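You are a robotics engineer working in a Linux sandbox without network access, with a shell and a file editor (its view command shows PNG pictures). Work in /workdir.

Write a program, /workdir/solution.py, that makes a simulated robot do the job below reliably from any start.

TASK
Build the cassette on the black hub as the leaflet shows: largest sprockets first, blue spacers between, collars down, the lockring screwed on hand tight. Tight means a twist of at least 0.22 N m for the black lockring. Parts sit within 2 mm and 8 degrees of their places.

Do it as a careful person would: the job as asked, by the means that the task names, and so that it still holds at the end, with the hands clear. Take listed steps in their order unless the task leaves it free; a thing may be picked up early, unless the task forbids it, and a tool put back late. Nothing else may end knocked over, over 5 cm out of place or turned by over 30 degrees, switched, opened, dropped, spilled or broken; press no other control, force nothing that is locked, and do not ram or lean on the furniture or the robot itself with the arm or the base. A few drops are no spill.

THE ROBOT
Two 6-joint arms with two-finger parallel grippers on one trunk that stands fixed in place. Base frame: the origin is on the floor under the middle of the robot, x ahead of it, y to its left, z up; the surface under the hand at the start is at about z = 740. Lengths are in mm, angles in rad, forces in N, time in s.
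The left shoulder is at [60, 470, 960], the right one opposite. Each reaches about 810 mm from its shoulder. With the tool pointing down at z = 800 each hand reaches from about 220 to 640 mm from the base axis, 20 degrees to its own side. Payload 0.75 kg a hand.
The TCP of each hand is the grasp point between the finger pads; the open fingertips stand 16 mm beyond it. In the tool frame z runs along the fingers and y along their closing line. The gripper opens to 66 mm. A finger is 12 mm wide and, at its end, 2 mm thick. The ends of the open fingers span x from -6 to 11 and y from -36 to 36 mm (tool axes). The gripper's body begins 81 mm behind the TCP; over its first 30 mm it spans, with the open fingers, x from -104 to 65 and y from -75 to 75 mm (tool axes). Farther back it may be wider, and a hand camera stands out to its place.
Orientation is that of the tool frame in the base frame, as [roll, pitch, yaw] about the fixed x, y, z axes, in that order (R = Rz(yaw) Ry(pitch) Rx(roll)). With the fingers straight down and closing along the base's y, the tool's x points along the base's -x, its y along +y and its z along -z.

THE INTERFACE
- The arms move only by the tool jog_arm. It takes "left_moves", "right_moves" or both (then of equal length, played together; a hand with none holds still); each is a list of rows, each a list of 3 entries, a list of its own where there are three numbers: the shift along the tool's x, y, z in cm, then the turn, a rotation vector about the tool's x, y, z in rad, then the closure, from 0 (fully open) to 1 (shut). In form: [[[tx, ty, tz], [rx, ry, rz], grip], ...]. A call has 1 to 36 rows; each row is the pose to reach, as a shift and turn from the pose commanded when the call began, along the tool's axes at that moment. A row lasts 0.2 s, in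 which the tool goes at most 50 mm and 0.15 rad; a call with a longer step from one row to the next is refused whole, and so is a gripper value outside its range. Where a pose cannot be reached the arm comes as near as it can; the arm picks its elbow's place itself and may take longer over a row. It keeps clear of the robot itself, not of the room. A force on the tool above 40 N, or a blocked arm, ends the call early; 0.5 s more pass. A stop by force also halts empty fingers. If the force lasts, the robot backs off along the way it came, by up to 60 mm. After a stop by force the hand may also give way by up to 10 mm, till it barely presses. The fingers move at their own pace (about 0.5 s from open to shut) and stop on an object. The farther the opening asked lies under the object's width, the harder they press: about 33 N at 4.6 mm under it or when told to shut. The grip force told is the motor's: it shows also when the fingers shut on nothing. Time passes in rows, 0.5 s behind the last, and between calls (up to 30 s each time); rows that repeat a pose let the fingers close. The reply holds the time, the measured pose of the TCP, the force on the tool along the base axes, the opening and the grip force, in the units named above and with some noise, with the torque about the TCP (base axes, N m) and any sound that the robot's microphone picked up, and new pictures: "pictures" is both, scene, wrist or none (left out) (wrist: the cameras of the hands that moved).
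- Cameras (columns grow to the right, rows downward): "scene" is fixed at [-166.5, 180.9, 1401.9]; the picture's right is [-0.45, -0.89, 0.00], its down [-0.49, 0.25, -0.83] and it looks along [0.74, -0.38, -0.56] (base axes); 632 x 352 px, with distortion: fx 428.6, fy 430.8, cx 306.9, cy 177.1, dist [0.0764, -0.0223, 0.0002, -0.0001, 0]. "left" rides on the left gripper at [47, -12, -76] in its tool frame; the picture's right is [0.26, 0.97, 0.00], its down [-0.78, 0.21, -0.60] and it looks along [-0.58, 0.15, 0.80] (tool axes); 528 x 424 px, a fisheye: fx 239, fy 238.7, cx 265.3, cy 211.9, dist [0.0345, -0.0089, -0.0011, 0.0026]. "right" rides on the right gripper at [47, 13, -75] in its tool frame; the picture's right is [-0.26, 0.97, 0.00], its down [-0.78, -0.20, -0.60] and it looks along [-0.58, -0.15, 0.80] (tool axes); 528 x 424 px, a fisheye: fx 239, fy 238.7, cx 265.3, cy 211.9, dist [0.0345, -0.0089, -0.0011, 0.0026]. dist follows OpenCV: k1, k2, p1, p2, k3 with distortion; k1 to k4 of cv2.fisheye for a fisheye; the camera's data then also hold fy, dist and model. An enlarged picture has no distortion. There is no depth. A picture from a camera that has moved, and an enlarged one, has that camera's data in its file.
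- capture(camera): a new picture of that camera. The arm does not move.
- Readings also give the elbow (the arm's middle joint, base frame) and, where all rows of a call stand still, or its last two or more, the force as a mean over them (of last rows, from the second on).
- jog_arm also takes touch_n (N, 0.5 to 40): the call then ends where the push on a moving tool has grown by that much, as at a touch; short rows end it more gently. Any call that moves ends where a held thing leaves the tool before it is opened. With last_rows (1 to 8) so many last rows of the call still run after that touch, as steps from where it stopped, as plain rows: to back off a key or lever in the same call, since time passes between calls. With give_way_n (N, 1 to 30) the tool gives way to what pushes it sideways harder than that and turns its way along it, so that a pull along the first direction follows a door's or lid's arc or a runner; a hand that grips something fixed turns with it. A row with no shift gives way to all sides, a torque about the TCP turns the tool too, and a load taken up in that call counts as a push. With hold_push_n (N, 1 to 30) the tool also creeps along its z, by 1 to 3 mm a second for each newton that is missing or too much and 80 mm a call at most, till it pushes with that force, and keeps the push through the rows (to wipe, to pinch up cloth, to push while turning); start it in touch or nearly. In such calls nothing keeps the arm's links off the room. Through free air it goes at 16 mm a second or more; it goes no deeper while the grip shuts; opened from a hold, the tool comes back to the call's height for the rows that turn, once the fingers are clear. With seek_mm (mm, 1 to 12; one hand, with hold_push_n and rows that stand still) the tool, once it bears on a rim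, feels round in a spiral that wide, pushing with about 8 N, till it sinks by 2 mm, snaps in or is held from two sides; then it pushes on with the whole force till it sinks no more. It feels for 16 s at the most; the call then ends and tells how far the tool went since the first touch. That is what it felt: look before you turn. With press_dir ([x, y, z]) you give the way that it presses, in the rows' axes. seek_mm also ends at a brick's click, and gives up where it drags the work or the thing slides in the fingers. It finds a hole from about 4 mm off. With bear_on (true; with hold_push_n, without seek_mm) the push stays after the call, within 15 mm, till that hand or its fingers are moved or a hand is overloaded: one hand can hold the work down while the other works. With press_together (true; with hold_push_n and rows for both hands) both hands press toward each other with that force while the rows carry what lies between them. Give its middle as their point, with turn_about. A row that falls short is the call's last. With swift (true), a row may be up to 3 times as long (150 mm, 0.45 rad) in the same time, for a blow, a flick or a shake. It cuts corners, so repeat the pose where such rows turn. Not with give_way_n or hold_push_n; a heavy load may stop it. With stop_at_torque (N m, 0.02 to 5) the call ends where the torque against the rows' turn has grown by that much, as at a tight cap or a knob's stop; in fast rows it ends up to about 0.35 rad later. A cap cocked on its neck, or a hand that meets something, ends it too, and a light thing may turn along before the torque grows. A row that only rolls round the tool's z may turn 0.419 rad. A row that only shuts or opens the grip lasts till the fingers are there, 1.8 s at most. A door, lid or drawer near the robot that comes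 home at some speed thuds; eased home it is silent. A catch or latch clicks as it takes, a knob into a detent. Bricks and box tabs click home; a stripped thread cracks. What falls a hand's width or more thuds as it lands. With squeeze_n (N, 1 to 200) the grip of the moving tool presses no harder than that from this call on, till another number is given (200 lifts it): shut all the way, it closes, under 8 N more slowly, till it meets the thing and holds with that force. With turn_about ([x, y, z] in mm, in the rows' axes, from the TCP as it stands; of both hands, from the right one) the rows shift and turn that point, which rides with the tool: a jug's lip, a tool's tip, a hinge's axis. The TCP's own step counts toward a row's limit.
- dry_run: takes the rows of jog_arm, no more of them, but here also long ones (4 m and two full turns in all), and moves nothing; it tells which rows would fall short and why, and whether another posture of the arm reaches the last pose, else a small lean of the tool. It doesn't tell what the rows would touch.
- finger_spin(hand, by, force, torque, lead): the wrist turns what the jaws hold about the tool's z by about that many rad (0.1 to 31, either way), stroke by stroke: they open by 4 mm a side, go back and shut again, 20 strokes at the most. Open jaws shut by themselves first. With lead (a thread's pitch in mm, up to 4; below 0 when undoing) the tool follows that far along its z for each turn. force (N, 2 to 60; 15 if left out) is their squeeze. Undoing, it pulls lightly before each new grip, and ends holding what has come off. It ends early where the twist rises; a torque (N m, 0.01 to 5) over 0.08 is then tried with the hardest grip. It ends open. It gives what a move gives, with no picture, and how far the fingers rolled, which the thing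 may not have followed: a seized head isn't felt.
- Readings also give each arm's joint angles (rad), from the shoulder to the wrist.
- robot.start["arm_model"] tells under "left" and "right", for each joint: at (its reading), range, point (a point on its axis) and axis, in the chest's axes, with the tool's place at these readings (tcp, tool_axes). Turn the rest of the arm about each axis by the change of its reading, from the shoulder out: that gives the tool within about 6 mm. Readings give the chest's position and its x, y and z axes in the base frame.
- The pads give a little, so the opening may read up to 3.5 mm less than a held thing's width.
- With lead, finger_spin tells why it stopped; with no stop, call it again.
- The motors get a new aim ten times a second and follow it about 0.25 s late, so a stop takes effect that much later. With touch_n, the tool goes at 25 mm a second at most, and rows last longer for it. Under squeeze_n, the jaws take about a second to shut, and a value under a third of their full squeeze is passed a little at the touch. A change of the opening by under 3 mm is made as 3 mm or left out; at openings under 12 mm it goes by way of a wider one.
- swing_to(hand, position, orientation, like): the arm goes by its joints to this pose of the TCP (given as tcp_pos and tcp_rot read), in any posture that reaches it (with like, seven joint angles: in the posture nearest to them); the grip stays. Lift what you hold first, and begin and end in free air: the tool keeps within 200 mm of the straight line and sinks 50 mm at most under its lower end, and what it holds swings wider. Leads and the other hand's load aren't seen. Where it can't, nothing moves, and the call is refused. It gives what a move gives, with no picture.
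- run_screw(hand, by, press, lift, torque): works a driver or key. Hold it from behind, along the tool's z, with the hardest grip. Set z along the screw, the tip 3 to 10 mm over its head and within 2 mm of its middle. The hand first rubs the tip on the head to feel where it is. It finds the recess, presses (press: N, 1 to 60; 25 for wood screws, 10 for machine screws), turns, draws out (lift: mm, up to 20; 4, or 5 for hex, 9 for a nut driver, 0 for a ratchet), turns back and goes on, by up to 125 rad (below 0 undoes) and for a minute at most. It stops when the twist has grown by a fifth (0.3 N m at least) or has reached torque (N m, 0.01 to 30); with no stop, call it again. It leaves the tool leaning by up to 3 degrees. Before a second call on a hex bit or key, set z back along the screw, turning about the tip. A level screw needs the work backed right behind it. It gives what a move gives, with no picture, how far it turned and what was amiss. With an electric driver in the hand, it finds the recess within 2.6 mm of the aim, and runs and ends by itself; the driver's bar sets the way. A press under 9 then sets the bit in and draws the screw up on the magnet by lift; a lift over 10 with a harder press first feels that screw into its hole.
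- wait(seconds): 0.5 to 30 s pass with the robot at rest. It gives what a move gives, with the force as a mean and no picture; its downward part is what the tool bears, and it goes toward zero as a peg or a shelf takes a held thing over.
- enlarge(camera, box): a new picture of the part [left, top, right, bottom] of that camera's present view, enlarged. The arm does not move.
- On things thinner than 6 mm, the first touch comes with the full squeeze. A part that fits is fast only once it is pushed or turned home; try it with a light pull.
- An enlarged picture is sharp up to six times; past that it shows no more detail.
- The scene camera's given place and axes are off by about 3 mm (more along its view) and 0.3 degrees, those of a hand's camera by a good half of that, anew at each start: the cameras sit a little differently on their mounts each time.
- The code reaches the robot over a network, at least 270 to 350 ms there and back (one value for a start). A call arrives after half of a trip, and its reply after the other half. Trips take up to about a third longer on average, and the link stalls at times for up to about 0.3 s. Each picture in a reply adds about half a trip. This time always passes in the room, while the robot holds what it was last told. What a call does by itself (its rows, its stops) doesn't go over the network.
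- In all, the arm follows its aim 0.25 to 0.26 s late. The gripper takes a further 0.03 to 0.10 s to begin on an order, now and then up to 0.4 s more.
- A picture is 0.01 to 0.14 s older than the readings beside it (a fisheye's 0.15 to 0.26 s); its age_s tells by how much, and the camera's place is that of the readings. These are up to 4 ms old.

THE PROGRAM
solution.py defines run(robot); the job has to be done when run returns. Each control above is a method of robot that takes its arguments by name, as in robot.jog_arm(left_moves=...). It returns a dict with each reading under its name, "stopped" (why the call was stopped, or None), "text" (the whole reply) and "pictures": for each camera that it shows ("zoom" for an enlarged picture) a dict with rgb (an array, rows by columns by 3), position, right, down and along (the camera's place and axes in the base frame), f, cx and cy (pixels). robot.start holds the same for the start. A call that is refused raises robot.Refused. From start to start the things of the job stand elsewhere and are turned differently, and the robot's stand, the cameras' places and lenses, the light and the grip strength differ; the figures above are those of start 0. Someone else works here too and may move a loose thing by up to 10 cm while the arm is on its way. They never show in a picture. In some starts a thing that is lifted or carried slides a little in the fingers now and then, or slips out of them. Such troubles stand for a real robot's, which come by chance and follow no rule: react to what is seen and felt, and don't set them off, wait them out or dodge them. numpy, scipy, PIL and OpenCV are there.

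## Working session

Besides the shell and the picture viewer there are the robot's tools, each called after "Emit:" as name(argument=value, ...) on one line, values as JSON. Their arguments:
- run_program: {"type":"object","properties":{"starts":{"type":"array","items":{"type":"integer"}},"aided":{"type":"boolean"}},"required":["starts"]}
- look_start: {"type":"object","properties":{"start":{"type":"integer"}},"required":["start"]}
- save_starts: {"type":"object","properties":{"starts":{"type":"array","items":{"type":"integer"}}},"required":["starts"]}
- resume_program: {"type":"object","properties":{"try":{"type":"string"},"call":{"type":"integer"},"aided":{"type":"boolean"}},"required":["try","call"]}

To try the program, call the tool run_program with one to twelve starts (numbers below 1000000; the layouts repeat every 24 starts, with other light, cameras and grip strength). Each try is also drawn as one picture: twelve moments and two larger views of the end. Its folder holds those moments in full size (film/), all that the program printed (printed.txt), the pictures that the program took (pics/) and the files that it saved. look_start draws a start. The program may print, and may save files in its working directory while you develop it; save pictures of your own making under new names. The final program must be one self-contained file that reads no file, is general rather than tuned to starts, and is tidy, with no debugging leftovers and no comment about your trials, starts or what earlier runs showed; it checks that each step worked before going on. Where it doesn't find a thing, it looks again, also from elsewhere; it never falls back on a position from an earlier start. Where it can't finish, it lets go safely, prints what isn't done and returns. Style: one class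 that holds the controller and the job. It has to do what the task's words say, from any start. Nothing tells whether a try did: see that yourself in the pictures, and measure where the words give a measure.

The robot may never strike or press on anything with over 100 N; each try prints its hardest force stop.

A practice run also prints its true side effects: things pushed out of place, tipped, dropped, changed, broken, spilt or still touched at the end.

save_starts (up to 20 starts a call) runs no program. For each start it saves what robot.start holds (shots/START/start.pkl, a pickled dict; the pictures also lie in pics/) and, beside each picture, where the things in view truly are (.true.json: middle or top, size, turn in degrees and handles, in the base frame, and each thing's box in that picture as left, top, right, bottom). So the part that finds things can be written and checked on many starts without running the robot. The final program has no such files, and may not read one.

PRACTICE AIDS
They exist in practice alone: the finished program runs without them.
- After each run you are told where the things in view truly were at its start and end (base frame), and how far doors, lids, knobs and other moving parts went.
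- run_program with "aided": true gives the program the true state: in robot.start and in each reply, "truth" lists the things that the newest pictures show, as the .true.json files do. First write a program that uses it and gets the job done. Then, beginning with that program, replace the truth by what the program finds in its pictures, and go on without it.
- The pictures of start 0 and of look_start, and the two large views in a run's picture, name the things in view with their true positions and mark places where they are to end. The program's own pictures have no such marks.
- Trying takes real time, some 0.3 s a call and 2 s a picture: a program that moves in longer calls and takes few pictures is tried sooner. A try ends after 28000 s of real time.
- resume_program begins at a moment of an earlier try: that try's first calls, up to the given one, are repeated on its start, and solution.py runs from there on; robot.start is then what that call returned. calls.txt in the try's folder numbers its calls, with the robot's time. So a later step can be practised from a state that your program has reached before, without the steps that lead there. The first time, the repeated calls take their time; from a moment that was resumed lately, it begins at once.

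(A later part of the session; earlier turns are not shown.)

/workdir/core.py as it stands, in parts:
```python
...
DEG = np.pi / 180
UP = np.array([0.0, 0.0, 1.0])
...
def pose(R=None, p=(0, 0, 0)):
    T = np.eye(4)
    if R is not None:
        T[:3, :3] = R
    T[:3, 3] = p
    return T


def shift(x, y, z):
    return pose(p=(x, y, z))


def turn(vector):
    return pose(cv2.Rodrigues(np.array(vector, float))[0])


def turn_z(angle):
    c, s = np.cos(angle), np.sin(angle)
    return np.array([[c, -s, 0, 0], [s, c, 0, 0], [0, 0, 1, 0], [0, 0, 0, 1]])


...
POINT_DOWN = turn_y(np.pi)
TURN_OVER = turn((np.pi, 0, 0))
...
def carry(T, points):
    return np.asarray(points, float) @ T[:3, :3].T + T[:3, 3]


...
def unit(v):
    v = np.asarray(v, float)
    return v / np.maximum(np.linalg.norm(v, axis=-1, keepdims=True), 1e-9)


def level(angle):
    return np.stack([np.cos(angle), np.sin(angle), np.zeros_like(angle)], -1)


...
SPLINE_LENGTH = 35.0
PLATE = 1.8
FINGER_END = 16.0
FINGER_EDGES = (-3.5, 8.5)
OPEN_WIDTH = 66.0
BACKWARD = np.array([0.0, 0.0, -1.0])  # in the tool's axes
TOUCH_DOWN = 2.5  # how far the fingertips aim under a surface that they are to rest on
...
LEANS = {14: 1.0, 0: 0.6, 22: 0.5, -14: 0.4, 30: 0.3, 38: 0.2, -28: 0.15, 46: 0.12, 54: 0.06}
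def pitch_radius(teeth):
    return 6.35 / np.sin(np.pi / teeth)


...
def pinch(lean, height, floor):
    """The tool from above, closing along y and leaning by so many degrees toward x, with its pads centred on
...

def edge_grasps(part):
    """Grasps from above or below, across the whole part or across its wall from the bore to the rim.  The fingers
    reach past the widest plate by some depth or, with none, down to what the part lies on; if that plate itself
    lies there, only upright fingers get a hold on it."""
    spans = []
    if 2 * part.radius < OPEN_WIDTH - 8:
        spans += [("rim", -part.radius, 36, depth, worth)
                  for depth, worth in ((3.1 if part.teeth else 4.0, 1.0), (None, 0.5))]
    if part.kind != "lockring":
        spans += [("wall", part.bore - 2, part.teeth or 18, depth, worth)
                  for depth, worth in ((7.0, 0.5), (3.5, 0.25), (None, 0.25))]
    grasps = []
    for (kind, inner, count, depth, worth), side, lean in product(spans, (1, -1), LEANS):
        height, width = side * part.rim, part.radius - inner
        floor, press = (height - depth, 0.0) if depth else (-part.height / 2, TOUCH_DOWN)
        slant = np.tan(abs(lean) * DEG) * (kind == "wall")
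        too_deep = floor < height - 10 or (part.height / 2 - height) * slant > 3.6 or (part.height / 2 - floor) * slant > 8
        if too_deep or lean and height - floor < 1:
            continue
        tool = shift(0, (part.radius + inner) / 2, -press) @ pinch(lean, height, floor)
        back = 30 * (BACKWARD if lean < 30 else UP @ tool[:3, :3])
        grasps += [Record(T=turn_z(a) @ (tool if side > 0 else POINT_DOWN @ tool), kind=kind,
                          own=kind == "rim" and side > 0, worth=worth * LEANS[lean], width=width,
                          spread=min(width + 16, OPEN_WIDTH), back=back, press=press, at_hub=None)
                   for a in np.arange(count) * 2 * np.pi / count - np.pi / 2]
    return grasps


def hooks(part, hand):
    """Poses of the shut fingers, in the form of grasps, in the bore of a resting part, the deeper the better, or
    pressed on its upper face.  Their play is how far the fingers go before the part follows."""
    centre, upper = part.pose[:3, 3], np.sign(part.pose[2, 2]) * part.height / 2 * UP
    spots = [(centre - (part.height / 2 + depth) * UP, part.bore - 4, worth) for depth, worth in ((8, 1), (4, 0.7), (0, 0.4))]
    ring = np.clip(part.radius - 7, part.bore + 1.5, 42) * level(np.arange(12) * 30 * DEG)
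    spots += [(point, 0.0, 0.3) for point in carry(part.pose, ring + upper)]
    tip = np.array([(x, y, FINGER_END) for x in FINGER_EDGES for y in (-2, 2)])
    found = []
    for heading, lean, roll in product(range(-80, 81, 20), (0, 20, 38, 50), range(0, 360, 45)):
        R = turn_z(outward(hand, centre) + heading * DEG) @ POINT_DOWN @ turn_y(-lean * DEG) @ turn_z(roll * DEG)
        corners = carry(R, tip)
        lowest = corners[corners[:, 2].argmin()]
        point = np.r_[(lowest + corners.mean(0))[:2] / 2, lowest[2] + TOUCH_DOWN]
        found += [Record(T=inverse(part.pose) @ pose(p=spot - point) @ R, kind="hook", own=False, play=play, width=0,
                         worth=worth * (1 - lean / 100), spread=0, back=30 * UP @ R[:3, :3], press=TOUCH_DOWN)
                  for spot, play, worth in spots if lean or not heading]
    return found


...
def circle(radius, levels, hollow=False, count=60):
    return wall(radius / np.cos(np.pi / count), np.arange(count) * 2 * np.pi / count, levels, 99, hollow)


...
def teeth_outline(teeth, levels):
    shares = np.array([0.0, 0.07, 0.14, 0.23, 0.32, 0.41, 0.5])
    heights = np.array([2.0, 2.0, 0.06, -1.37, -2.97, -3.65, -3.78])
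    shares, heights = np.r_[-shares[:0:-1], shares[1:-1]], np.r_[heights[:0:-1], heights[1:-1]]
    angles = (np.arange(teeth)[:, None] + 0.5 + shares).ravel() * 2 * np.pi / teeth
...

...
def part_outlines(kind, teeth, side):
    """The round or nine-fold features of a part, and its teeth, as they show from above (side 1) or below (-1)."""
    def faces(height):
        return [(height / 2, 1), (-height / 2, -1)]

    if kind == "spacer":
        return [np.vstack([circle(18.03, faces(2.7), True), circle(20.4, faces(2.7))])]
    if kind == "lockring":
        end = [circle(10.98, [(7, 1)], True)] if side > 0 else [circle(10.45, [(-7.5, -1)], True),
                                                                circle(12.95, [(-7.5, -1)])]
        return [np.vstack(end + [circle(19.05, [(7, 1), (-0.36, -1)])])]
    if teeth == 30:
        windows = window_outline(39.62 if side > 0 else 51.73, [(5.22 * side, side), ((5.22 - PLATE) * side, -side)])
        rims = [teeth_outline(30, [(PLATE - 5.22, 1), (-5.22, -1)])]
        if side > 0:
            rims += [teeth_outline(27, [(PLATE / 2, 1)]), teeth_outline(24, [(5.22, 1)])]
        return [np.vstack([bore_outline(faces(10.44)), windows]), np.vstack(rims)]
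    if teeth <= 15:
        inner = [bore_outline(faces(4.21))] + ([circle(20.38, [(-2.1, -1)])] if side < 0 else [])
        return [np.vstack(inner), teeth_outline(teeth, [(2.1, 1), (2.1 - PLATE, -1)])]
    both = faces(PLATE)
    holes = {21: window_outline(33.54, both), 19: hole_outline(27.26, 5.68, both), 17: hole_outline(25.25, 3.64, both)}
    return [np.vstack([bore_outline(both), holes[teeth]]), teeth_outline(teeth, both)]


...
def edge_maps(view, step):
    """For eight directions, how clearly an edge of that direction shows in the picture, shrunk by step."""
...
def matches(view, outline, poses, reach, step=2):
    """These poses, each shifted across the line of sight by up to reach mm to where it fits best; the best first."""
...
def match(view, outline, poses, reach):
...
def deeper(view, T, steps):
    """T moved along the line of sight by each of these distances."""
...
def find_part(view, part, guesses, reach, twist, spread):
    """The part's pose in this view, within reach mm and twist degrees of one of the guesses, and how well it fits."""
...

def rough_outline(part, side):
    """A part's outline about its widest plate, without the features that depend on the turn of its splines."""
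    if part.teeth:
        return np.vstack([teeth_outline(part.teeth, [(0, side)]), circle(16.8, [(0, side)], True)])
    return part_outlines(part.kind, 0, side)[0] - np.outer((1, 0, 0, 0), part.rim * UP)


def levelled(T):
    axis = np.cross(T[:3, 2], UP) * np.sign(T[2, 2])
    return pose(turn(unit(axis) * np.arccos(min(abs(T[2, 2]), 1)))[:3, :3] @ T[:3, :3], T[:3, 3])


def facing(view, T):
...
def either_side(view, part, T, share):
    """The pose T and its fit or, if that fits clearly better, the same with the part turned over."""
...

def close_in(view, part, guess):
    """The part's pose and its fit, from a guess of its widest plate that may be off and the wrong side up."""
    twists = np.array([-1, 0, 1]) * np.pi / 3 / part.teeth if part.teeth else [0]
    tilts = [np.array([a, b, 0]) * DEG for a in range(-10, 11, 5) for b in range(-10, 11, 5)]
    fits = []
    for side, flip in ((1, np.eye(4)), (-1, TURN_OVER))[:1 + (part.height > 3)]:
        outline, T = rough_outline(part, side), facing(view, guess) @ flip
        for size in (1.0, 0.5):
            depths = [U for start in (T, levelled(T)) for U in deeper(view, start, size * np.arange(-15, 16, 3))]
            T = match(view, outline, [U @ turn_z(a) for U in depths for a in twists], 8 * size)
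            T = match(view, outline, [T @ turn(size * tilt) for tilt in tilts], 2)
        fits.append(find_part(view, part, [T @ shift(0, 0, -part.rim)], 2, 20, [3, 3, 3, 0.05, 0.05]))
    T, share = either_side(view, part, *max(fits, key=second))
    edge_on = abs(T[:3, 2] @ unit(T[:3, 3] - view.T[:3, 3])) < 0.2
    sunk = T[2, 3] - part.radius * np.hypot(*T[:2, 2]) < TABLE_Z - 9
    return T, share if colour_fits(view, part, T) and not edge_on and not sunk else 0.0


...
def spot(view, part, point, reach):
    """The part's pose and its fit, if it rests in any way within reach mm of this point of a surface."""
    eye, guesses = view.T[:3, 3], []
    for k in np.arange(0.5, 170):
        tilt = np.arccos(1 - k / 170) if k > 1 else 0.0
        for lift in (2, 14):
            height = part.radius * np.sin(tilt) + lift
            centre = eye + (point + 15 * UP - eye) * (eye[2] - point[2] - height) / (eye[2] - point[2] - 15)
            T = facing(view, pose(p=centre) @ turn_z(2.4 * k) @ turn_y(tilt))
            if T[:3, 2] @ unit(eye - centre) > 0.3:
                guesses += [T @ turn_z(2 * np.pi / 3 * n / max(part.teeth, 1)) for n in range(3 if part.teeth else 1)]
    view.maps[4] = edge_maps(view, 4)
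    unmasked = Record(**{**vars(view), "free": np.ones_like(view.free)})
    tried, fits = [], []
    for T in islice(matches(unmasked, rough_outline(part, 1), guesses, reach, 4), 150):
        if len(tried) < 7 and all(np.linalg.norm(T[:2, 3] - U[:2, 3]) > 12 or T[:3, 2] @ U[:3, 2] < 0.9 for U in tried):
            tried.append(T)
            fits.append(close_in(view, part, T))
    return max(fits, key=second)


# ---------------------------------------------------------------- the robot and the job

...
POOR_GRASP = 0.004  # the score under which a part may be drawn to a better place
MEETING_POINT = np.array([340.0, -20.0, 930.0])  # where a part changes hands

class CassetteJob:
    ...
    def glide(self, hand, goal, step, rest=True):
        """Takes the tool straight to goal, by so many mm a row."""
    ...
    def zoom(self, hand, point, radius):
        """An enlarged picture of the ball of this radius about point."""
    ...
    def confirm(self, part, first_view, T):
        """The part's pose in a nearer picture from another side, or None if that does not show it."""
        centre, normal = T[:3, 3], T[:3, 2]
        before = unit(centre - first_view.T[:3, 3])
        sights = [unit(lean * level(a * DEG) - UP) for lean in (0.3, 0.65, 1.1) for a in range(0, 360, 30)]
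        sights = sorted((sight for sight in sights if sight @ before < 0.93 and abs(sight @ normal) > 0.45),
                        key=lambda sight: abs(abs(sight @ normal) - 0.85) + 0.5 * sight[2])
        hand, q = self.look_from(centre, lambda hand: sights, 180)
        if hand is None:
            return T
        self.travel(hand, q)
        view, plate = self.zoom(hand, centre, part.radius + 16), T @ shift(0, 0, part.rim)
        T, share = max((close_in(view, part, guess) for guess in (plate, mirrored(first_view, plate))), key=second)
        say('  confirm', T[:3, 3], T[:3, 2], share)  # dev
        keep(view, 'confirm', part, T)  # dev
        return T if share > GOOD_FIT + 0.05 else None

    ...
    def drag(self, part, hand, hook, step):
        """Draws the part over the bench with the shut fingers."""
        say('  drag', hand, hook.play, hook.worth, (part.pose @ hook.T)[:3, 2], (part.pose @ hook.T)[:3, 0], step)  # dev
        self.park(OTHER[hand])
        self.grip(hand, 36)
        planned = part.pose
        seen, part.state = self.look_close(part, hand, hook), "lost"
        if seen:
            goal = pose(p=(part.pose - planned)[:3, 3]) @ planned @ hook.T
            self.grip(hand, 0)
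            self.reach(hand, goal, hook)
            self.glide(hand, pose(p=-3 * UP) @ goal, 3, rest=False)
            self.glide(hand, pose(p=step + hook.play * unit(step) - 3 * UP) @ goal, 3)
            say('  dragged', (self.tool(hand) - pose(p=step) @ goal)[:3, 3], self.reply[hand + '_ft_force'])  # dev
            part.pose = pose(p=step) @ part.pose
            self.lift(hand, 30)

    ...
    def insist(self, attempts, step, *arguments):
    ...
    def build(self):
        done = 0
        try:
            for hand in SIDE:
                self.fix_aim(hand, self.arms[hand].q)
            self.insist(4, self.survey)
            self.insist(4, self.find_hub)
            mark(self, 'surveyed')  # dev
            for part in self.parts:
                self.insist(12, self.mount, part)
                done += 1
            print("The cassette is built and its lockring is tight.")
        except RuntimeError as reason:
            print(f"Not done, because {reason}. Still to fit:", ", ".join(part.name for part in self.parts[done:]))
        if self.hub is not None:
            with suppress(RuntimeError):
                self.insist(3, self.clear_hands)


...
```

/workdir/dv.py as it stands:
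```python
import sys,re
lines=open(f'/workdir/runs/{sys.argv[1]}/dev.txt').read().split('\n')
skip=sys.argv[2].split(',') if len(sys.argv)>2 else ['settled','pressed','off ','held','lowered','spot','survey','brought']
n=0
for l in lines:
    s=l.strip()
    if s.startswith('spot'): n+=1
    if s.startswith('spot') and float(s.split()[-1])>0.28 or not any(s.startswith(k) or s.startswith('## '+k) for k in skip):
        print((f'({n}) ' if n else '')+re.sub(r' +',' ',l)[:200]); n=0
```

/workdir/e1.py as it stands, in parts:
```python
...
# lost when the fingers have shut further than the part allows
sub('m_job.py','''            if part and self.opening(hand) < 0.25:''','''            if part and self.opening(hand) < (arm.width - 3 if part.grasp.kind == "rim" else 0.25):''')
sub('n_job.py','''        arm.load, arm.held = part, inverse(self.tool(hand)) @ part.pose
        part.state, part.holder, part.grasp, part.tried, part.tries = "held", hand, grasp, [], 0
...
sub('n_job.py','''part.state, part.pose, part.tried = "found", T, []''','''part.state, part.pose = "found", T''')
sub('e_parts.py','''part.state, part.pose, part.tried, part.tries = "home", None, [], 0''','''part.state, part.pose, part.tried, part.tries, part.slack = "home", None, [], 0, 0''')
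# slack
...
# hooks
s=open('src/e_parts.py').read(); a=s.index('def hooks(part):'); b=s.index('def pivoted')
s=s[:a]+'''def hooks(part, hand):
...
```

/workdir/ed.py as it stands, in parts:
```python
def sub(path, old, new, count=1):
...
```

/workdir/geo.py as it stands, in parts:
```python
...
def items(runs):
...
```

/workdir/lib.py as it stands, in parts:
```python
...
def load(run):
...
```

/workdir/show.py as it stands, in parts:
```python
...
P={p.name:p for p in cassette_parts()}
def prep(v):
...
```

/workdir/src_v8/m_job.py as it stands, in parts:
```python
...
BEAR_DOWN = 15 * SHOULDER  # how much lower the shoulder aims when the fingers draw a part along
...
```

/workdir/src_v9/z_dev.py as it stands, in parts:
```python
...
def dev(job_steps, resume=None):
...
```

```bash
cd /workdir && for s in 7 3; do echo "=== $s"; python3 dv.py 038_start$s | grep -v '  spot' | head -90; done
```

```text
=== 7
hub [ 513.18 -103.01 898.22] [-0.45 2.92 1.22] [ 0. 0. -0.03] 0.77
 grasp left face True 0.0 1.0 0.56 0.36 40.06
 close [-0.69 0.26 0.97] [ 0.01 1.01 -0.3 ] 0.57
 take left face True 0.0 1.0 0.58 0.36
 gripped 10.0 33.1 [-0.09 -1.04 0.52] [-0.2, 0.8, -0.1]
## REGAINED sprocket cluster True 132.3
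## scatter sprocket cluster [580.72 116.41 838.42] [ 0.93 -0.17 0.34]
 confirm [598.01 111.15 758.47] [ 0.24 -0.04 0.97] 0.59
 drag left 0.0 0.19 [ 0.17 -0.59 -0.79] [-0.84 0.34 -0.44] [-4.34 24.62 0. ]
 close [-0.97 0.62 -0.7 ] [ 0.27 -0.01 -119.86] 0.53
 dragged [-1.33 -1.41 -3.3 ] [-0.1, -0.3, -1.3]
TROUBLE the sprocket cluster lay where it could not be gripped
 confirm [598.27 111.27 758.59] [ 0.24 -0.04 0.97] 0.59
 drag left 0.0 0.19 [ 0.17 -0.59 -0.79] [-0.84 0.34 -0.44] [-4.34 24.62 0. ]
 close [ 0.91 0.56 -0.62] [ -0.21 -0.17 -119.86] 0.53
 dragged [-3.08 -0.73 -6.1 ] [2.2, -0.4, -1.3]
TROUBLE the sprocket cluster lay where it could not be gripped
 confirm [597.97 112.66 757.84] [ 0.24 -0.04 0.97] 0.58
 drag left 0.0 0.24 [ 0.1 -0.33 -0.94] [-0.96 -0.28 -0. ] [-4.34 24.62 0. ]
 close [ 0.29 -1.06 -0.06] [ -0.25 0.14 -119.83] 0.61
 dragged [-1.54 -0.44 -4.15] [-4.6, 1.0, -2.2]
TROUBLE the sprocket cluster lay where it could not be gripped
 confirm [597.52 113.02 757.77] [ 0.24 -0.04 0.97] 0.64
 drag left 0.0 0.24 [ 0.1 -0.33 -0.94] [-0.96 -0.28 -0. ] [-4.34 24.62 0. ]
 close [ 0.78 -0.18 -0.14] [ 0.03 0.21 119.98] 0.58
 dragged [-2.1 -0.67 -4.94] [-2.4, 1.7, -1.7]
TROUBLE the sprocket cluster lay where it could not be gripped
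 confirm [597.74 113.39 757.6 ] [ 0.24 -0.04 0.97] 0.64
 drag left 0.0 0.24 [ 0.1 -0.33 -0.94] [-0.96 -0.28 0. ] [-4.34 24.62 0. ]
 close [-0.69 -0.39 0.33] [ 0.03 0.2 -120.02] 0.59
 dragged [-3.36 -0.8 -4.33] [-6.1, 3.1, -1.3]
TROUBLE the sprocket cluster lay where it could not be gripped
 confirm [597.52 114.37 757.59] [ 0.24 -0.04 0.97] 0.64
 drag left 0.0 0.24 [ 0.1 -0.33 -0.94] [-0.96 -0.28 0. ] [-4.34 24.62 0. ]
 close [ 0.27 -0.24 0.34] [-0.1 0.15 -0.03] 0.6
 dragged [-2.29 -0.46 -6.43] [-2.5, 0.8, -1.8]
TROUBLE the sprocket cluster lay where it could not be gripped
 confirm [598.8 114.33 759.28] [ 0.19 -0.05 0.98] 0.37
 drag left 0.0 0.19 [ 0.37 -0.49 -0.79] [-0.24 -0.87 0.44] [-4.34 24.62 0. ]
 close [ 0.25 0.01 -1.11] [-0.91 -2.36 0. ] 0.57
 dragged [-0.29 0.43 -4.72] [2.5, -1.2, -2.3]
TROUBLE the sprocket cluster lay where it could not be gripped
 confirm [598.4 114.44 757.86] [ 0.24 -0.04 0.97] 0.63
 drag left 0.0 0.24 [ 0.1 -0.33 -0.94] [-0.96 -0.29 0. ] [-4.34 24.62 0. ]
 close [ 0.76 -0.46 0.05] [ -0.2 -0.05 -119.99] 0.59
 dragged [-2.36 -1.53 -4.31] [-3.4, 1.2, -0.7]
TROUBLE the sprocket cluster lay where it could not be gripped
 confirm [599.13 114.3 757.7 ] [ 0.23 -0.04 0.97] 0.63
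 drag left 0.0 0.24 [ 0.1 -0.33 -0.94] [-0.96 -0.29 0. ] [-4.34 24.62 0. ]
 close [ 0.37 -0.32 0.04] [ -0.18 -0.09 -120. ] 0.59
 dragged [-1.75 -0.77 -6.67] [12.5, -4.7, -2.1]
TROUBLE the sprocket cluster lay where it could not be gripped
 confirm [600.21 114.36 749.57] [ 0.1 -0.02 0.99] 0.65
 drag left 0.0 0.24 [ 0.29 -0.19 -0.94] [ 0.55 0.84 -0. ] [12.5 21.65 0. ]
 close [-1.11 0.76 0.8 ] [ 0.29 -0.05 -0.14] 0.55
 dragged [-1.34 -4.43 1.82] [-1.2, -1.0, 3.4]
TROUBLE the sprocket cluster lay where it could not be gripped
CRASH Traceback (most recent call last):
 File "solution.py", line 2038, in run
 job_steps(job)
 ~~~~~~~~~^^^^^
 File "solution.py", line 2080, in probe
 job.insist(10,regain,job,part)
 ~~~~~~~~~~^^^^^^^^^^^^^^^^^^^^
 File "solution.py", line 1963, in insist
 raise RuntimeError(reason)
RuntimeError: the sprocket cluster lay where it could not be gripped

## end call 345 t 701.8 real 711

=== 3
hub [ 507.14 -108.1 897.32] [-0.38 0.11 0.32] [ 0. 0. -0.04] 0.78
 grasp left face True 0.0 1.0 0.47 0.33 36.36
 close [-0.34 -0.57 0.89] [ -1.24 0.53 -119.95] 0.57
 take left face True 0.0 1.0 0.45 0.33
 gripped 10.0 32.6 [-0.88 -0.67 0.4 ] [0.8, -0.7, -0.8]
## REGAINED sprocket cluster True 131.2
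## scatter sprocket cluster [587.66 -2.17 836.55] [ 0.2 -0.9 0.39]
(130) CRASH Traceback (most recent call last):
 File "solution.py", line 2038, in run
 job_steps(job)
 ~~~~~~~~~^^^^^
 File "solution.py", line 2080, in probe
 job.insist(10,regain,job,part)
 ~~~~~~~~~~^^^^^^^^^^^^^^^^^^^^
 File "solution.py", line 1958, in insist
 return step(*arguments)
 File "solution.py", line 2060, in regain
 if part.state=='lost': job.search(part)
 ~~~~~~~~~~^^^^^^
 File "solution.py", line 1408, in search
 for view, rough in self.sightings(part):
 ~~~~~~~~~~~~~~^^^^^^
 File "solution.py", line 1379, in sightings
 view = self.zoom(hand, point + 15 * UP, part.radius + 50)
 File "solution.py", line 2070, in zoom
 if count[0]>130: raise RuntimeError('probe: too many pictures')
 ^^^^^^^^^^^^^^^^^^^^^^^^^^^^^^^^^^^^^^^^^^^^^^
RuntimeError: probe: too many pictures

## end call 222 t 744.1 real 950
```

```bash
cd /workdir && grep spot runs/038_start3/dev.txt | head -20 | cut -c1-130; python3 show.py 440 038_start3:50-68
```

```text
  spot [587.66  -2.17 745.  ] [595.52  -4.88 778.57] [-0.72  0.18 -0.67] 0.19
  spot [517.66  -2.17 745.  ] [523.27 -33.79 833.95] [-0.57  0.7  -0.44] 0.1
  spot [587.66 -72.17 745.  ] [580.16 -30.3  777.06] [ 0.59 -0.39  0.71] 0.13
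  spot [587.66  67.83 745.  ] [589.54  23.71 788.36] [0.78 0.09 0.62] 0.12
  spot [657.66  -2.17 745.  ] [663.04  23.44 814.6 ] [-0.96  0.07 -0.28] 0.13
  spot [517.66 -72.17 745.  ] [ 532.69 -103.82  814.12] [0.91 0.07 0.41] 0.12
  spot [517.66  67.83 745.  ] [525.33  60.11 813.42] [-0.81  0.01 -0.59] 0.13
  spot [657.66 -72.17 745.  ] [648.39 -57.74 838.33] [0.9  0.2  0.38] 0.16
  spot [657.66  67.83 745.  ] [673.33  56.77 799.18] [-0.66  0.3  -0.69] 0.13
  spot [587.66  -2.17 745.  ] [569.76  19.88 799.89] [-0.55  0.26 -0.8 ] 0.15
  spot [517.66  -2.17 745.  ] [513.85   9.24 790.97] [ 0.72  0.34 -0.6 ] 0.1
  spot [587.66 -72.17 745.  ] [544.36 -30.4  799.66] [-0.48  0.5  -0.72] 0.13
  spot [587.66  67.83 745.  ] [555.6   50.63 795.17] [-0.85 -0.36 -0.37] 0.11
  spot [657.66  -2.17 745.  ] [597.04   1.24 764.01] [ 0.37 -0.2   0.91] 0.12
  spot [517.66 -72.17 745.  ] [527.04 -37.71 782.6 ] [-0.04 -0.75  0.67] 0.1
  spot [517.66  67.83 745.  ] [508.13  30.18 822.47] [ 0.67 -0.    0.74] 0.1
  spot [657.66 -72.17 745.  ] [600.53 -80.89 837.84] [-0.81  0.25 -0.54] 0.1
  spot [657.66  67.83 745.  ] [632.59  34.77 811.01] [-0.01  0.17 -0.99] 0.11
  spot [570. -10. 745.] [590.36  -2.06 790.23] [-0.58  0.38 -0.72] 0.15
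  spot [640. -10. 745.] [621.49  -1.31 792.92] [ 0.69 -0.71 -0.11] 0.09
11
```

View /workdir/v/m.png

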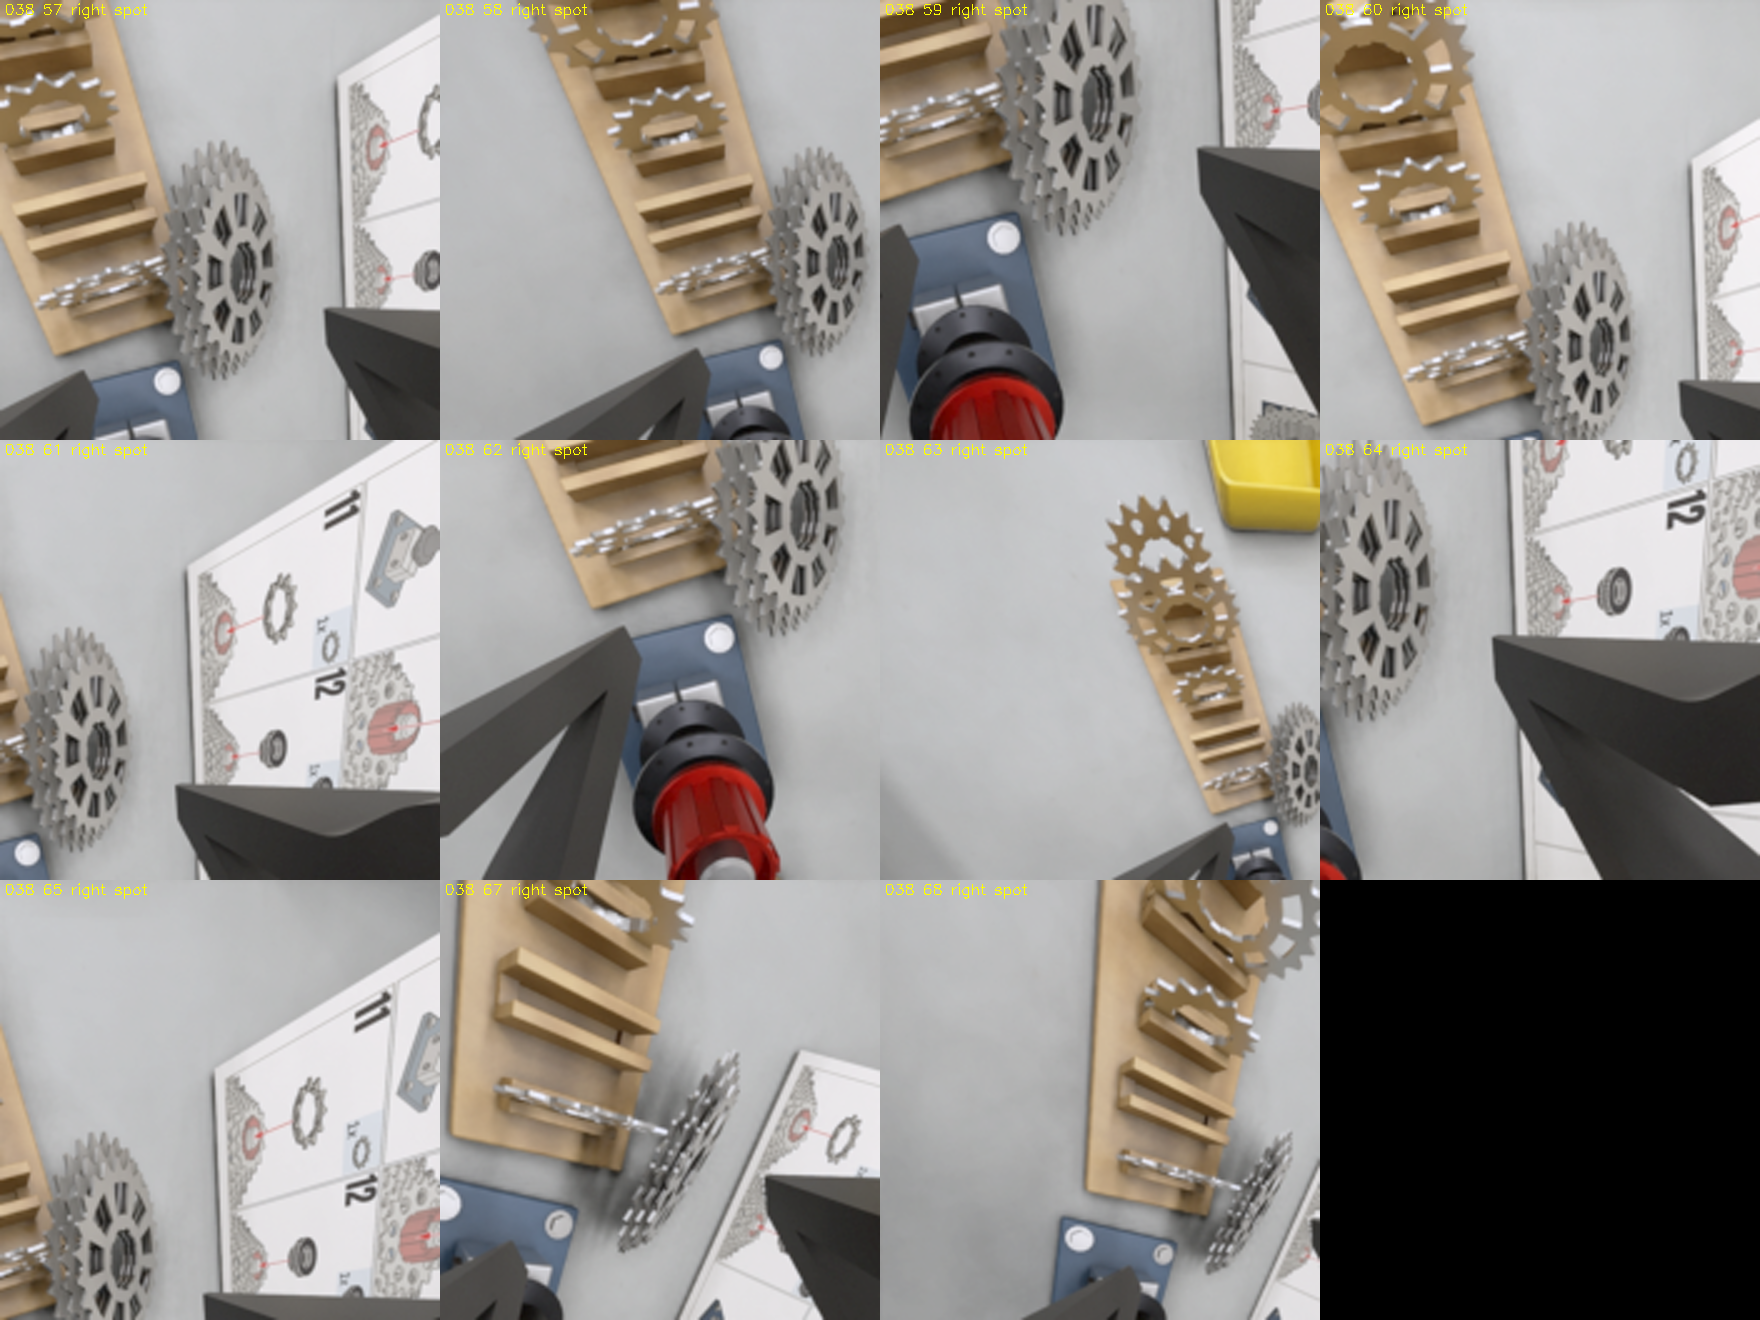

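```bash
cd /workdir && cat t_spot.py; ls runs/038_start3/pics | head -20; ls runs/038_start3/pics | wc -l
```

```text
from show import *
import sys,time
tag=sys.argv[1]; ims=[]
for r in sys.argv[2:]:
    D=load('030_start'+r)
    for v in D.views:
        if getattr(v,'tag','')==tag:
            part=P[v.part]; prep(v); t0=time.time()
            for n,st,T in v.others:
                if n!=v.part and st=='home':
                    cv2.fillConvexPoly(v.free,cv2.convexHull(np.round(project(v,carry(T,(P[n].radius+3)*level(np.arange(24)*15*DEG)))).astype(np.int32)),0)
            at=getattr(v,'at',v.c); T,sh=spot(v,part,np.r_[at[:2],745.],45); t=v.truth
            print(r,v.call,v.part.ljust(18),'true tilt',t.get('tilt'),'share %.2f'%sh,None if T is None else (T[:3,3]-v.c,round(np.arccos(T[2,2])/DEG)),'%.1fs'%(time.time()-t0),flush=True)
            v.fit=T; im=picture(v,300,r); cv2.putText(im,f"{v.part[:9]} {sh:.2f}",(4,290),0,0.5,(0,255,255)); ims.append(im)
m.mont(ims,f'v/{tag}.png',6)
000_left.json
000_left.png
000_right.json
000_right.png
000_scene.json
000_scene.png
006_right.json
006_right.png
009_right.json
009_right.png
013_right.json
013_right.png
017_right.json
017_right.png
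021_right.json
021_right.png
024_right.json
024_right.png
030_left.json
030_left.png
292
```

```bash
cd /workdir && cat > e2.py <<'E'
from ed import sub
s=open('src/e_parts.py').read(); a=s.index('def edge_grasps(part):'); b=s.index('def hooks')
s=s[:a]+'''def edge_spans(part, side):
    """Where fingers from this side can close on the part: across it ("rim") or from its bore to its rim ("wall").
    Each has the outer radius, the number of places around, the levels of the grip and of the fingers' ends, how far
    these are pressed down, the play of the open fingers and the worth.  The fingers reach past the widest plate or
    down to what it lies on; where that plate is the lowest, they rest on it and take what stands out of it."""
    if part.teeth == 30 and side > 0:
        return [("wall", pitch_radius(24) + 1.4, 24, -part.rim, PLATE / 2, TOUCH_DOWN, 7, 0.4)]
    height, under, spans = side * part.rim, -part.height / 2, []
    if 2 * part.radius < OPEN_WIDTH - 8:
        spans += [("rim", part.radius, 36, height, height - (3.1 if part.teeth else 4.0), 0.0, 16, 1.0),
                  ("rim", part.radius, 36, height, under, TOUCH_DOWN, 16, 0.5)]
    if part.kind != "lockring":
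        spans += [("wall", part.radius, part.teeth or 18, height, height - depth, 0.0, 16, worth)
                  for depth, worth in ((7.0, 0.5), (3.5, 0.25))]
    if part.teeth and height < 0:
        spans += [("rim", COLLAR, 36, PLATE / 2, under + PLATE, TOUCH_DOWN, 7, 0.3)]
    elif part.kind != "lockring":
        spans += [("wall", part.radius, part.teeth or 18, height, under, TOUCH_DOWN, 16, 0.25)]
    return spans


def edge_grasps(part):
    """Grasps from above or below.  Only upright fingers get a hold on a thin plate that lies on a surface."""
    grasps = []
    for side, lean in product((1, -1), LEANS):
        for kind, outer, count, height, floor, press, play, worth in edge_spans(part, side):
            inner = part.bore - 2 if kind == "wall" else -outer
            slant = np.tan(abs(lean) * DEG) * (kind == "wall")
            if floor < height - 10 or (part.height / 2 - floor) * slant > 8 or lean and height - floor < 1:
                continue
            tool = shift(0, (outer + inner) / 2, -press) @ pinch(lean, height, floor)
            back = 30 * (BACKWARD if lean < 30 else UP @ tool[:3, :3])
            grasps += [Record(T=turn_z(a) @ (tool if side > 0 else POINT_DOWN @ tool), kind=kind, press=press,
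                              own=kind == "rim" and side > 0, worth=worth * LEANS[lean], width=outer - inner,
                              spread=min(outer - inner + play, OPEN_WIDTH), back=back, at_hub=None)
                       for a in np.arange(count) * 2 * np.pi / count - np.pi / 2]
    return grasps


'''+s[b:]
open('src/e_parts.py','w').write(s)
sub('e_parts.py','''PLATE = 1.8
''','''PLATE = 1.8
COLLAR = 20.4
''')
sub('e_shape.py','circle(20.38, [(-2.1, -1)])','circle(COLLAR, [(-2.1, -1)])')
sub('e_parts.py','''    """Poses of the shut fingers, in the form of grasps, in the bore of a resting part, the deeper the better, or
    pressed on its upper face.  Their play is how far the fingers go before the part follows."""
    centre, upper = part.pose[:3, 3], np.sign(part.pose[2, 2]) * part.height / 2 * UP
    spots = [(centre - (part.height / 2 + depth) * UP, part.bore - 4, worth) for depth, worth in ((8, 1), (4, 0.7), (0, 0.4))]
    ring = np.clip(part.radius - 7, part.bore + 1.5, 42) * level(np.arange(12) * 30 * DEG)
    spots += [(point, 0.0, 0.3) for point in carry(part.pose, ring + upper)]
''','''    """Poses of the shut fingers, in the form of grasps: in the bore of a resting part, the deeper the better, or
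    pressed into its windows or on its upper face.  Their play is how far the fingers go before the part follows."""
    centre, upper = part.pose[:3, 3], np.sign(part.pose[2, 2]) * part.height / 2 * UP
    spots = [(centre - (part.height / 2 + depth) * UP, part.bore - 4, worth)
             for depth, worth in ((8, 1.0), (4, 0.8), (0, 0.6), (-6, 0.5)) if depth > 1 - part.height]
    radius = 32 if part.teeth == 30 else max(part.radius - 7, part.bore + 1.5)
    spots += [(point, 3.0, 0.15) for point in carry(part.pose, radius * level(np.arange(20, 360, 40) * DEG) + upper)]
''')
sub('n_job.py','''            self.glide(hand, pose(p=-3 * UP) @ goal, 3, rest=False)
            self.glide(hand, pose(p=step + hook.play * unit(step) - 3 * UP) @ goal, 3)
''','''            self.glide(hand, pose(p=-BEAR_DOWN * UP) @ goal, 2, rest=False)
            self.glide(hand, pose(p=step + hook.play * unit(step) - BEAR_DOWN * UP) @ goal, 3)
''')
sub('m_job.py','''MEETING_POINT =''','''BEAR_DOWN = 8.0  # how much lower the soft arm aims to press on a part that it draws
MEETING_POINT =''')
sub('n_job.py','self.insist(12, self.mount, part)','self.insist(20, self.mount, part)')
# vision
s=open('src/g_spot.py').read(); a=s.index('def rough_outline'); b=s.index('def levelled')
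s=s[:a]+'''def front_plate(part, side):
    """The teeth and the level of the plate that shows best from this side."""
    return (24, -part.rim) if part.teeth == 30 and side > 0 else (part.teeth, part.rim)


def rough_outline(part, side):
    """A part's outline about its front plate, without the features that depend on the turn of its splines."""
    if part.teeth:
        return np.vstack([teeth_outline(front_plate(part, side)[0], [(0, side)]), circle(16.8, [(0, side)], True)])
    return part_outlines(part.kind, 0, side)[0] - np.outer((1, 0, 0, 0), part.rim * UP)


'''+s[b:]
a=s.index('def close_in'); b=s.index('    T, share = either_side(view, part, *max')
s=s[:a]+'''def close_in(view, part, guess):
    """The part's pose and its fit, from a guess of its front plate that may be off and the wrong side up."""
    tilts = [np.array([a, b, 0]) * DEG for a in range(-10, 11, 5) for b in range(-10, 11, 5)]
    fits = []
    for side, flip in ((1, np.eye(4)), (-1, TURN_OVER))[:1 + (part.height > 3)]:
        outline, T = rough_outline(part, side), facing(view, guess) @ flip
        teeth, middle = front_plate(part, side)
        twists = np.array([-2, 0, 2]) * np.pi / 3 / teeth if teeth else [0]
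        for size in (1.0, 0.5):
            depths = [U for start in (T, levelled(T)) for U in deeper(view, start, size * np.arange(-15, 16, 3))]
            T = match(view, outline, [U @ turn_z(size * a) for U in depths for a in twists], 8 * size)
            T = match(view, outline, [T @ turn(size * tilt) for tilt in tilts], 2)
        fits.append(find_part(view, part, [T @ shift(0, 0, -middle)], 2, 20, [3, 3, 3, 0.05, 0.05]))
'''+s[b:]
a=s.index('    view.maps[4] = edge_maps')
s=s[:a]+'''    view.maps[4] = edge_maps(view, 4)
    unmasked = Record(**{**vars(view), "free": np.ones_like(view.free)})
    fits = []
    for side, flip in ((1, np.eye(4)), (-1, TURN_OVER))[:1 + (part.teeth == 30)]:
        tried = []
        for T in islice(matches(unmasked, rough_outline(part, side), [T @ flip for T in guesses], reach, 4), 150):
            if all(np.linalg.norm(T[:2, 3] - U[:2, 3]) > 12 or T[:3, 2] @ U[:3, 2] < 0.9 for U in tried):
                tried.append(T)
        fits += [close_in(view, part, T) for T in tried[:3 if part.teeth == 30 else 7]]
    return max(fits, key=second)
'''
open('src/g_spot.py','w').write(s)
sub('n_job.py','''        view, plate = self.zoom(hand, centre, part.radius + 16), T @ shift(0, 0, part.rim)
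''','''        view = self.zoom(hand, centre, part.radius + 16)
        plate = T @ shift(0, 0, front_plate(part, (view.T[:3, 3] - centre) @ normal)[1])
''')
E
cp core.py core_old.py; python3 e2.py && python3 build.py && cat > t_spot2.py <<'E'
import sys,time,glob,importlib
from show import *
from PIL import Image
import core_old
def full(run,v):
    f=glob.glob(f'runs/{run}/pics/{v.call:03d}_*.png'); f=[x for x in f if 'zoom' in x] or f
    rgb=cv2.GaussianBlur(np.asarray(Image.open(f[0]).convert('RGB'),np.float32),(0,0),1.0); v.rgb=rgb/v.balance; return prep(v)
run=sys.argv[1]; D=load(run); part=P['sprocket cluster']
pts=[np.array(l.split('[')[1].split(']')[0].split(),float) for l in open(f'runs/{run}/dev.txt') if l.startswith('  spot')]
V=[v for v in D.views if getattr(v,'tag','')=='spot']
for v,pt in list(zip(V,pts))[int(sys.argv[2]):int(sys.argv[3])]:
    if v.part!=part.name: continue
    full(run,v); out=[]
    for f in (core_old.spot,spot):
        v.maps={}; t0=time.time(); T,sh=f(v,part,pt,45); out+=[T[:3,3].round(),T[:3,2],round(sh,2),'%.1fs |'%(time.time()-t0)]
    print(v.call,*out,flush=True)
E
python3 t_spot2.py 038_start3 0 10 > a.txt & python3 t_spot2.py 038_start3 10 32 > b.txt; wait; cat a.txt b.txt
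```

```text
57 [562.   5. 808.] [ 0.87 -0.33 -0.36] 0.11 2.8s | [579.   7. 791.] [-0.59  0.39 -0.7 ] 0.09 2.6s |Traceback (most recent call last):
  File "/workdir/t_spot2.py", line 13, in <module>
    full(run,v); out=[]
    ~~~~^^^^^^^
  File "/workdir/t_spot2.py", line 7, in full
    rgb=cv2.GaussianBlur(np.asarray(Image.open(f[0]).convert('RGB'),np.float32),(0,0),1.0); v.rgb=rgb/v.balance; return prep(v)
                                               ~^^^
IndexError: list index out of range
Traceback (most recent call last):
  File "/workdir/t_spot2.py", line 13, in <module>
    full(run,v); out=[]
    ~~~~^^^^^^^
  File "/workdir/t_spot2.py", line 7, in full
    rgb=cv2.GaussianBlur(np.asarray(Image.open(f[0]).convert('RGB'),np.float32),(0,0),1.0); v.rgb=rgb/v.balance; return prep(v)
                                               ~^^^
IndexError: list index out of range
```

```bash
cd /workdir && ls runs/038_start3/pics | grep png | sed -n 14,40p | tr '\n' ' '; ls runs/038_start3/pics | grep png | tail -3; sed -n 50,60p runs/038_start3/calls.txt | cut -c1-150
```

```text
044_left.png 050_zoom.png 057_zoom.png 078_zoom.png 080_zoom.png 081_zoom.png 082_zoom.png 084_zoom.png 085_zoom.png 086_zoom.png 088_zoom.png 089_zoom.png 092_zoom.png 093_zoom.png 094_zoom.png 095_zoom.png 096_zoom.png 098_zoom.png 099_zoom.png 100_zoom.png 101_zoom.png 107_zoom.png 108_zoom.png 109_zoom.png 110_zoom.png 111_zoom.png 113_zoom.png 267_zoom.png
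268_zoom.png
270_zoom.png
50 140.6 s jog_arm
51 142.1 s jog_arm
52 146.4 s jog_arm
53 152.1 s jog_arm
54 154.3 s jog_arm
55 159.8 s jog_arm
56 162.4 s jog_arm
57 162.8 s enlarge
58 165.6 s enlarge
59 168.7 s enlarge
60 171.9 s enlarge
```

```bash
cd /workdir && python3 - <<'E'
s=open('t_spot2.py').read()
s=s.replace("""    f=glob.glob(f'runs/{run}/pics/{v.call:03d}_*.png'); f=[x for x in f if 'zoom' in x] or f
""","""    Z=sorted(glob.glob(f'runs/{run}/pics/*_zoom.png'),key=lambda x:int(x.split('/')[-1].split('_')[0])); f=[Z[[id(w) for w in D.views if w.fisheye is None].index(id(v))]]
""")
open('t_spot2.py','w').write(s)
E
python3 t_spot2.py 038_start3 0 14 > a.txt & python3 t_spot2.py 038_start3 14 32 > b.txt; wait; cat a.txt b.txt
```

```text
57 [595.  -7. 787.] [ 0.58 -0.14  0.81] 0.16 2.9s | [593.  -6. 784.] [ 0.61 -0.21  0.77] 0.21 2.7s |
58 [521. -37. 788.] [-0.07 -0.82 -0.56] 0.12 2.4s | [533. -47. 779.] [-0.61 -0.28 -0.74] 0.11 2.4s |
59 [571. -23. 781.] [-0.59  0.44 -0.68] 0.11 2.7s | [563. -28. 794.] [-0.41  0.53 -0.75] 0.1 2.8s |
60 [582.  25. 781.] [-0.77 -0.14 -0.62] 0.14 2.8s | [586.  29. 797.] [-0.69 -0.24 -0.69] 0.13 2.6s |
61 [663.  23. 814.] [-0.96  0.07 -0.28] 0.12 2.6s | [673.  23. 811.] [ 0.96 -0.13  0.24] 0.13 2.4s |
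62 [ 533. -104.  814.] [0.91 0.07 0.41] 0.12 2.6s | [ 526. -108.  828.] [-0.95 -0.03 -0.3 ] 0.12 2.6s |
63 [526.  64. 802.] [-0.78 -0.04 -0.63] 0.11 2.6s | [513.  70. 773.] [ 0.56  0.23 -0.8 ] 0.12 2.4s |
64 [648. -58. 840.] [0.9  0.2  0.38] 0.15 2.5s | [650. -34. 819.] [-0.91 -0.11 -0.4 ] 0.12 2.3s |
65 [670.  56. 803.] [-0.66  0.31 -0.68] 0.13 2.9s | [676.  61. 782.] [-0.58  0.21 -0.79] 0.1 2.7s |
67 [570.  20. 800.] [-0.55  0.26 -0.8 ] 0.16 2.9s | [552. -24. 805.] [ 0.45 -0.34  0.83] 0.13 3.2s |
68 [517.  -1. 796.] [-0.06  0.93 -0.36] 0.13 3.1s | [509.  -4. 800.] [ 0.49  0.7  -0.52] 0.1 2.8s |
69 [574. -48. 794.] [ 0.82 -0.55  0.18] 0.09 3.2s | [527. -56. 801.] [0.01 0.99 0.16] 0.07 3.4s |
70 [524.  22. 807.] [-0.01 -0.03 -1.  ] 0.09 3.2s | [540.  23. 790.] [ 0.02 -0.1   1.  ] 0.1 2.8s |
71 [600.   1. 761.] [ 0.38 -0.19  0.91] 0.12 2.8s | [616.  -9. 836.] [-0.91 -0.04 -0.41] 0.11 2.7s |
72 [514. -43. 769.] [-0.04  0.02 -1.  ] 0.11 2.8s | [515. -43. 766.] [-0.04  0.01 -1.  ] 0.1 2.7s |
73 [491.  69. 794.] [ 0.94  0.09 -0.32] 0.09 2.7s | [513.  45. 805.] [ 0.15 -0.59 -0.79] 0.1 2.7s |
74 [604. -85. 843.] [ 0.81 -0.24  0.54] 0.11 2.7s | [622. -39. 827.] [-0.85  0.27 -0.46] 0.12 2.7s |
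75 [615.  32. 823.] [-0.04  0.17 -0.98] 0.1 2.7s | [666.  64. 787.] [-0.42  0.24 -0.87] 0.12 2.5s |
79 [545.   4. 782.] [-0.3   0.67 -0.68] 0.14 2.7s | [590.  -4. 786.] [ 0.64 -0.21  0.74] 0.49 2.5s |
80 [621.  -1. 793.] [ 0.69 -0.71 -0.11] 0.09 2.9s | [598. -18. 778.] [-0.6   0.13 -0.79] 0.13 2.8s |
81 [539.  34. 795.] [-0.53  0.81  0.23] 0.12 2.6s | [592.  55. 814.] [ 0.92  0.21 -0.32] 0.11 2.5s |
82 [675.  24. 780.] [ 0.6  -0.38  0.71] 0.11 2.9s | [599.  49. 791.] [-0.74  0.34 -0.58] 0.1 2.8s |
83 [673.   1. 815.] [-0.89  0.36 -0.27] 0.12 2.9s | [673.   6. 813.] [-0.88  0.34 -0.34] 0.14 2.8s |
84 [534. 100. 793.] [-0.83  0.18 -0.53] 0.1 2.7s | [551. 107. 805.] [0.96 0.14 0.24] 0.09 2.7s |
85 [689.  58. 806.] [ 0.96 -0.25  0.15] 0.15 2.9s | [689.  58. 806.] [ 0.96 -0.25  0.15] 0.15 2.9s |
86 [590.  93. 817.] [-0.89  0.04  0.45] 0.08 3.0s | [594.  86. 791.] [-0.8  -0.37  0.48] 0.08 2.9s |
87 [701.  91. 794.] [-0.89  0.46 -0.07] 0.11 2.4s | [687.  86. 793.] [-0.91  0.3  -0.28] 0.14 2.4s |
90 [500. -83. 946.] [ 0.84 -0.09  0.54] 0.14 2.9s | [ 512. -104.  869.] [ 0.01 -0.11 -0.99] 0.11 2.5s |
93 [514.  19. 801.] [-0.09  0.61 -0.79] 0.12 2.7s | [483.  31. 817.] [ 0.97  0.08 -0.23] 0.1 2.6s |
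94 [492.  88. 792.] [ 0.29  0.76 -0.57] 0.1 2.6s | [496.  77. 771.] [ 0.03 -0.01 -1.  ] 0.09 2.7s |
95 [476.  31. 822.] [-0.97 -0.08  0.23] 0.1 2.9s | [478.  -5. 820.] [ 0.88 -0.45  0.14] 0.11 2.8s |
96 [472.  84. 825.] [-0.96 -0.11  0.24] 0.11 2.7s | [475.  96. 836.] [ 0.97  0.02 -0.23] 0.12 2.6s |
```

```bash
cd /workdir && cat > t_thr.py <<'E'
import glob,re,numpy as np,collections
S=collections.defaultdict(list)
for f in sorted(glob.glob('runs/03[1-8]*/dev.txt')):
    name=None
    for l in open(f):
        m=re.match(r'TROUBLE the (.*?) (left the|is not|lay where)',l) or re.match(r'## scatter (.*?) \[',l) or re.match(r'TROUBLE there is no room to grip the (.*)',l)
        if m: name=m.group(1).split()[-1] if 'spacer' in m.group(1) else m.group(1)
        if l.startswith('  spot') and name: S[name].append(float(l.split()[-1]))
for k,v in sorted(S.items()):
    print(k.ljust(20),len(v),np.histogram(v,[0,.12,.14,.16,.18,.2,.22,.24,.26,.28,.32,.36,.4,1])[0])
E
python3 t_thr.py; echo '                          0  .12 .14 .16 .18 .2 .22 .24 .26 .28 .32 .36 .4'
```

```text
11-tooth sprocket    40 [11  7  5  2  1  2  0  0  0  0  4  1  7]
13-tooth sprocket    1025 [510 148 145  95  51  34  10   6   0   3   1   2  20]
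15-tooth sprocket    701 [317  94 105  63  55  30  10   7   2   1   2   4  11]
17-tooth sprocket    58 [27  8  3  1  0  0  0  0  0  0  0  1 18]
19-tooth sprocket    603 [455  61  37  21   3   3   0   0   0   1   1   0  21]
21-tooth sprocket    155 [66 36 10  2  3  3  0  2  1  1  0  0 31]
lockring             85 [47  2  3  1  2  3  5  8  0  2  1  0 11]
spacer               1376 [1283    9    5   10   12   10    8    4    5    0    1    1   28]
sprocket cluster     1121 [827 148  51  13  10   3   2   0   2   2   4   1  58]
                          0  .12 .14 .16 .18 .2 .22 .24 .26 .28 .32 .36 .4
```

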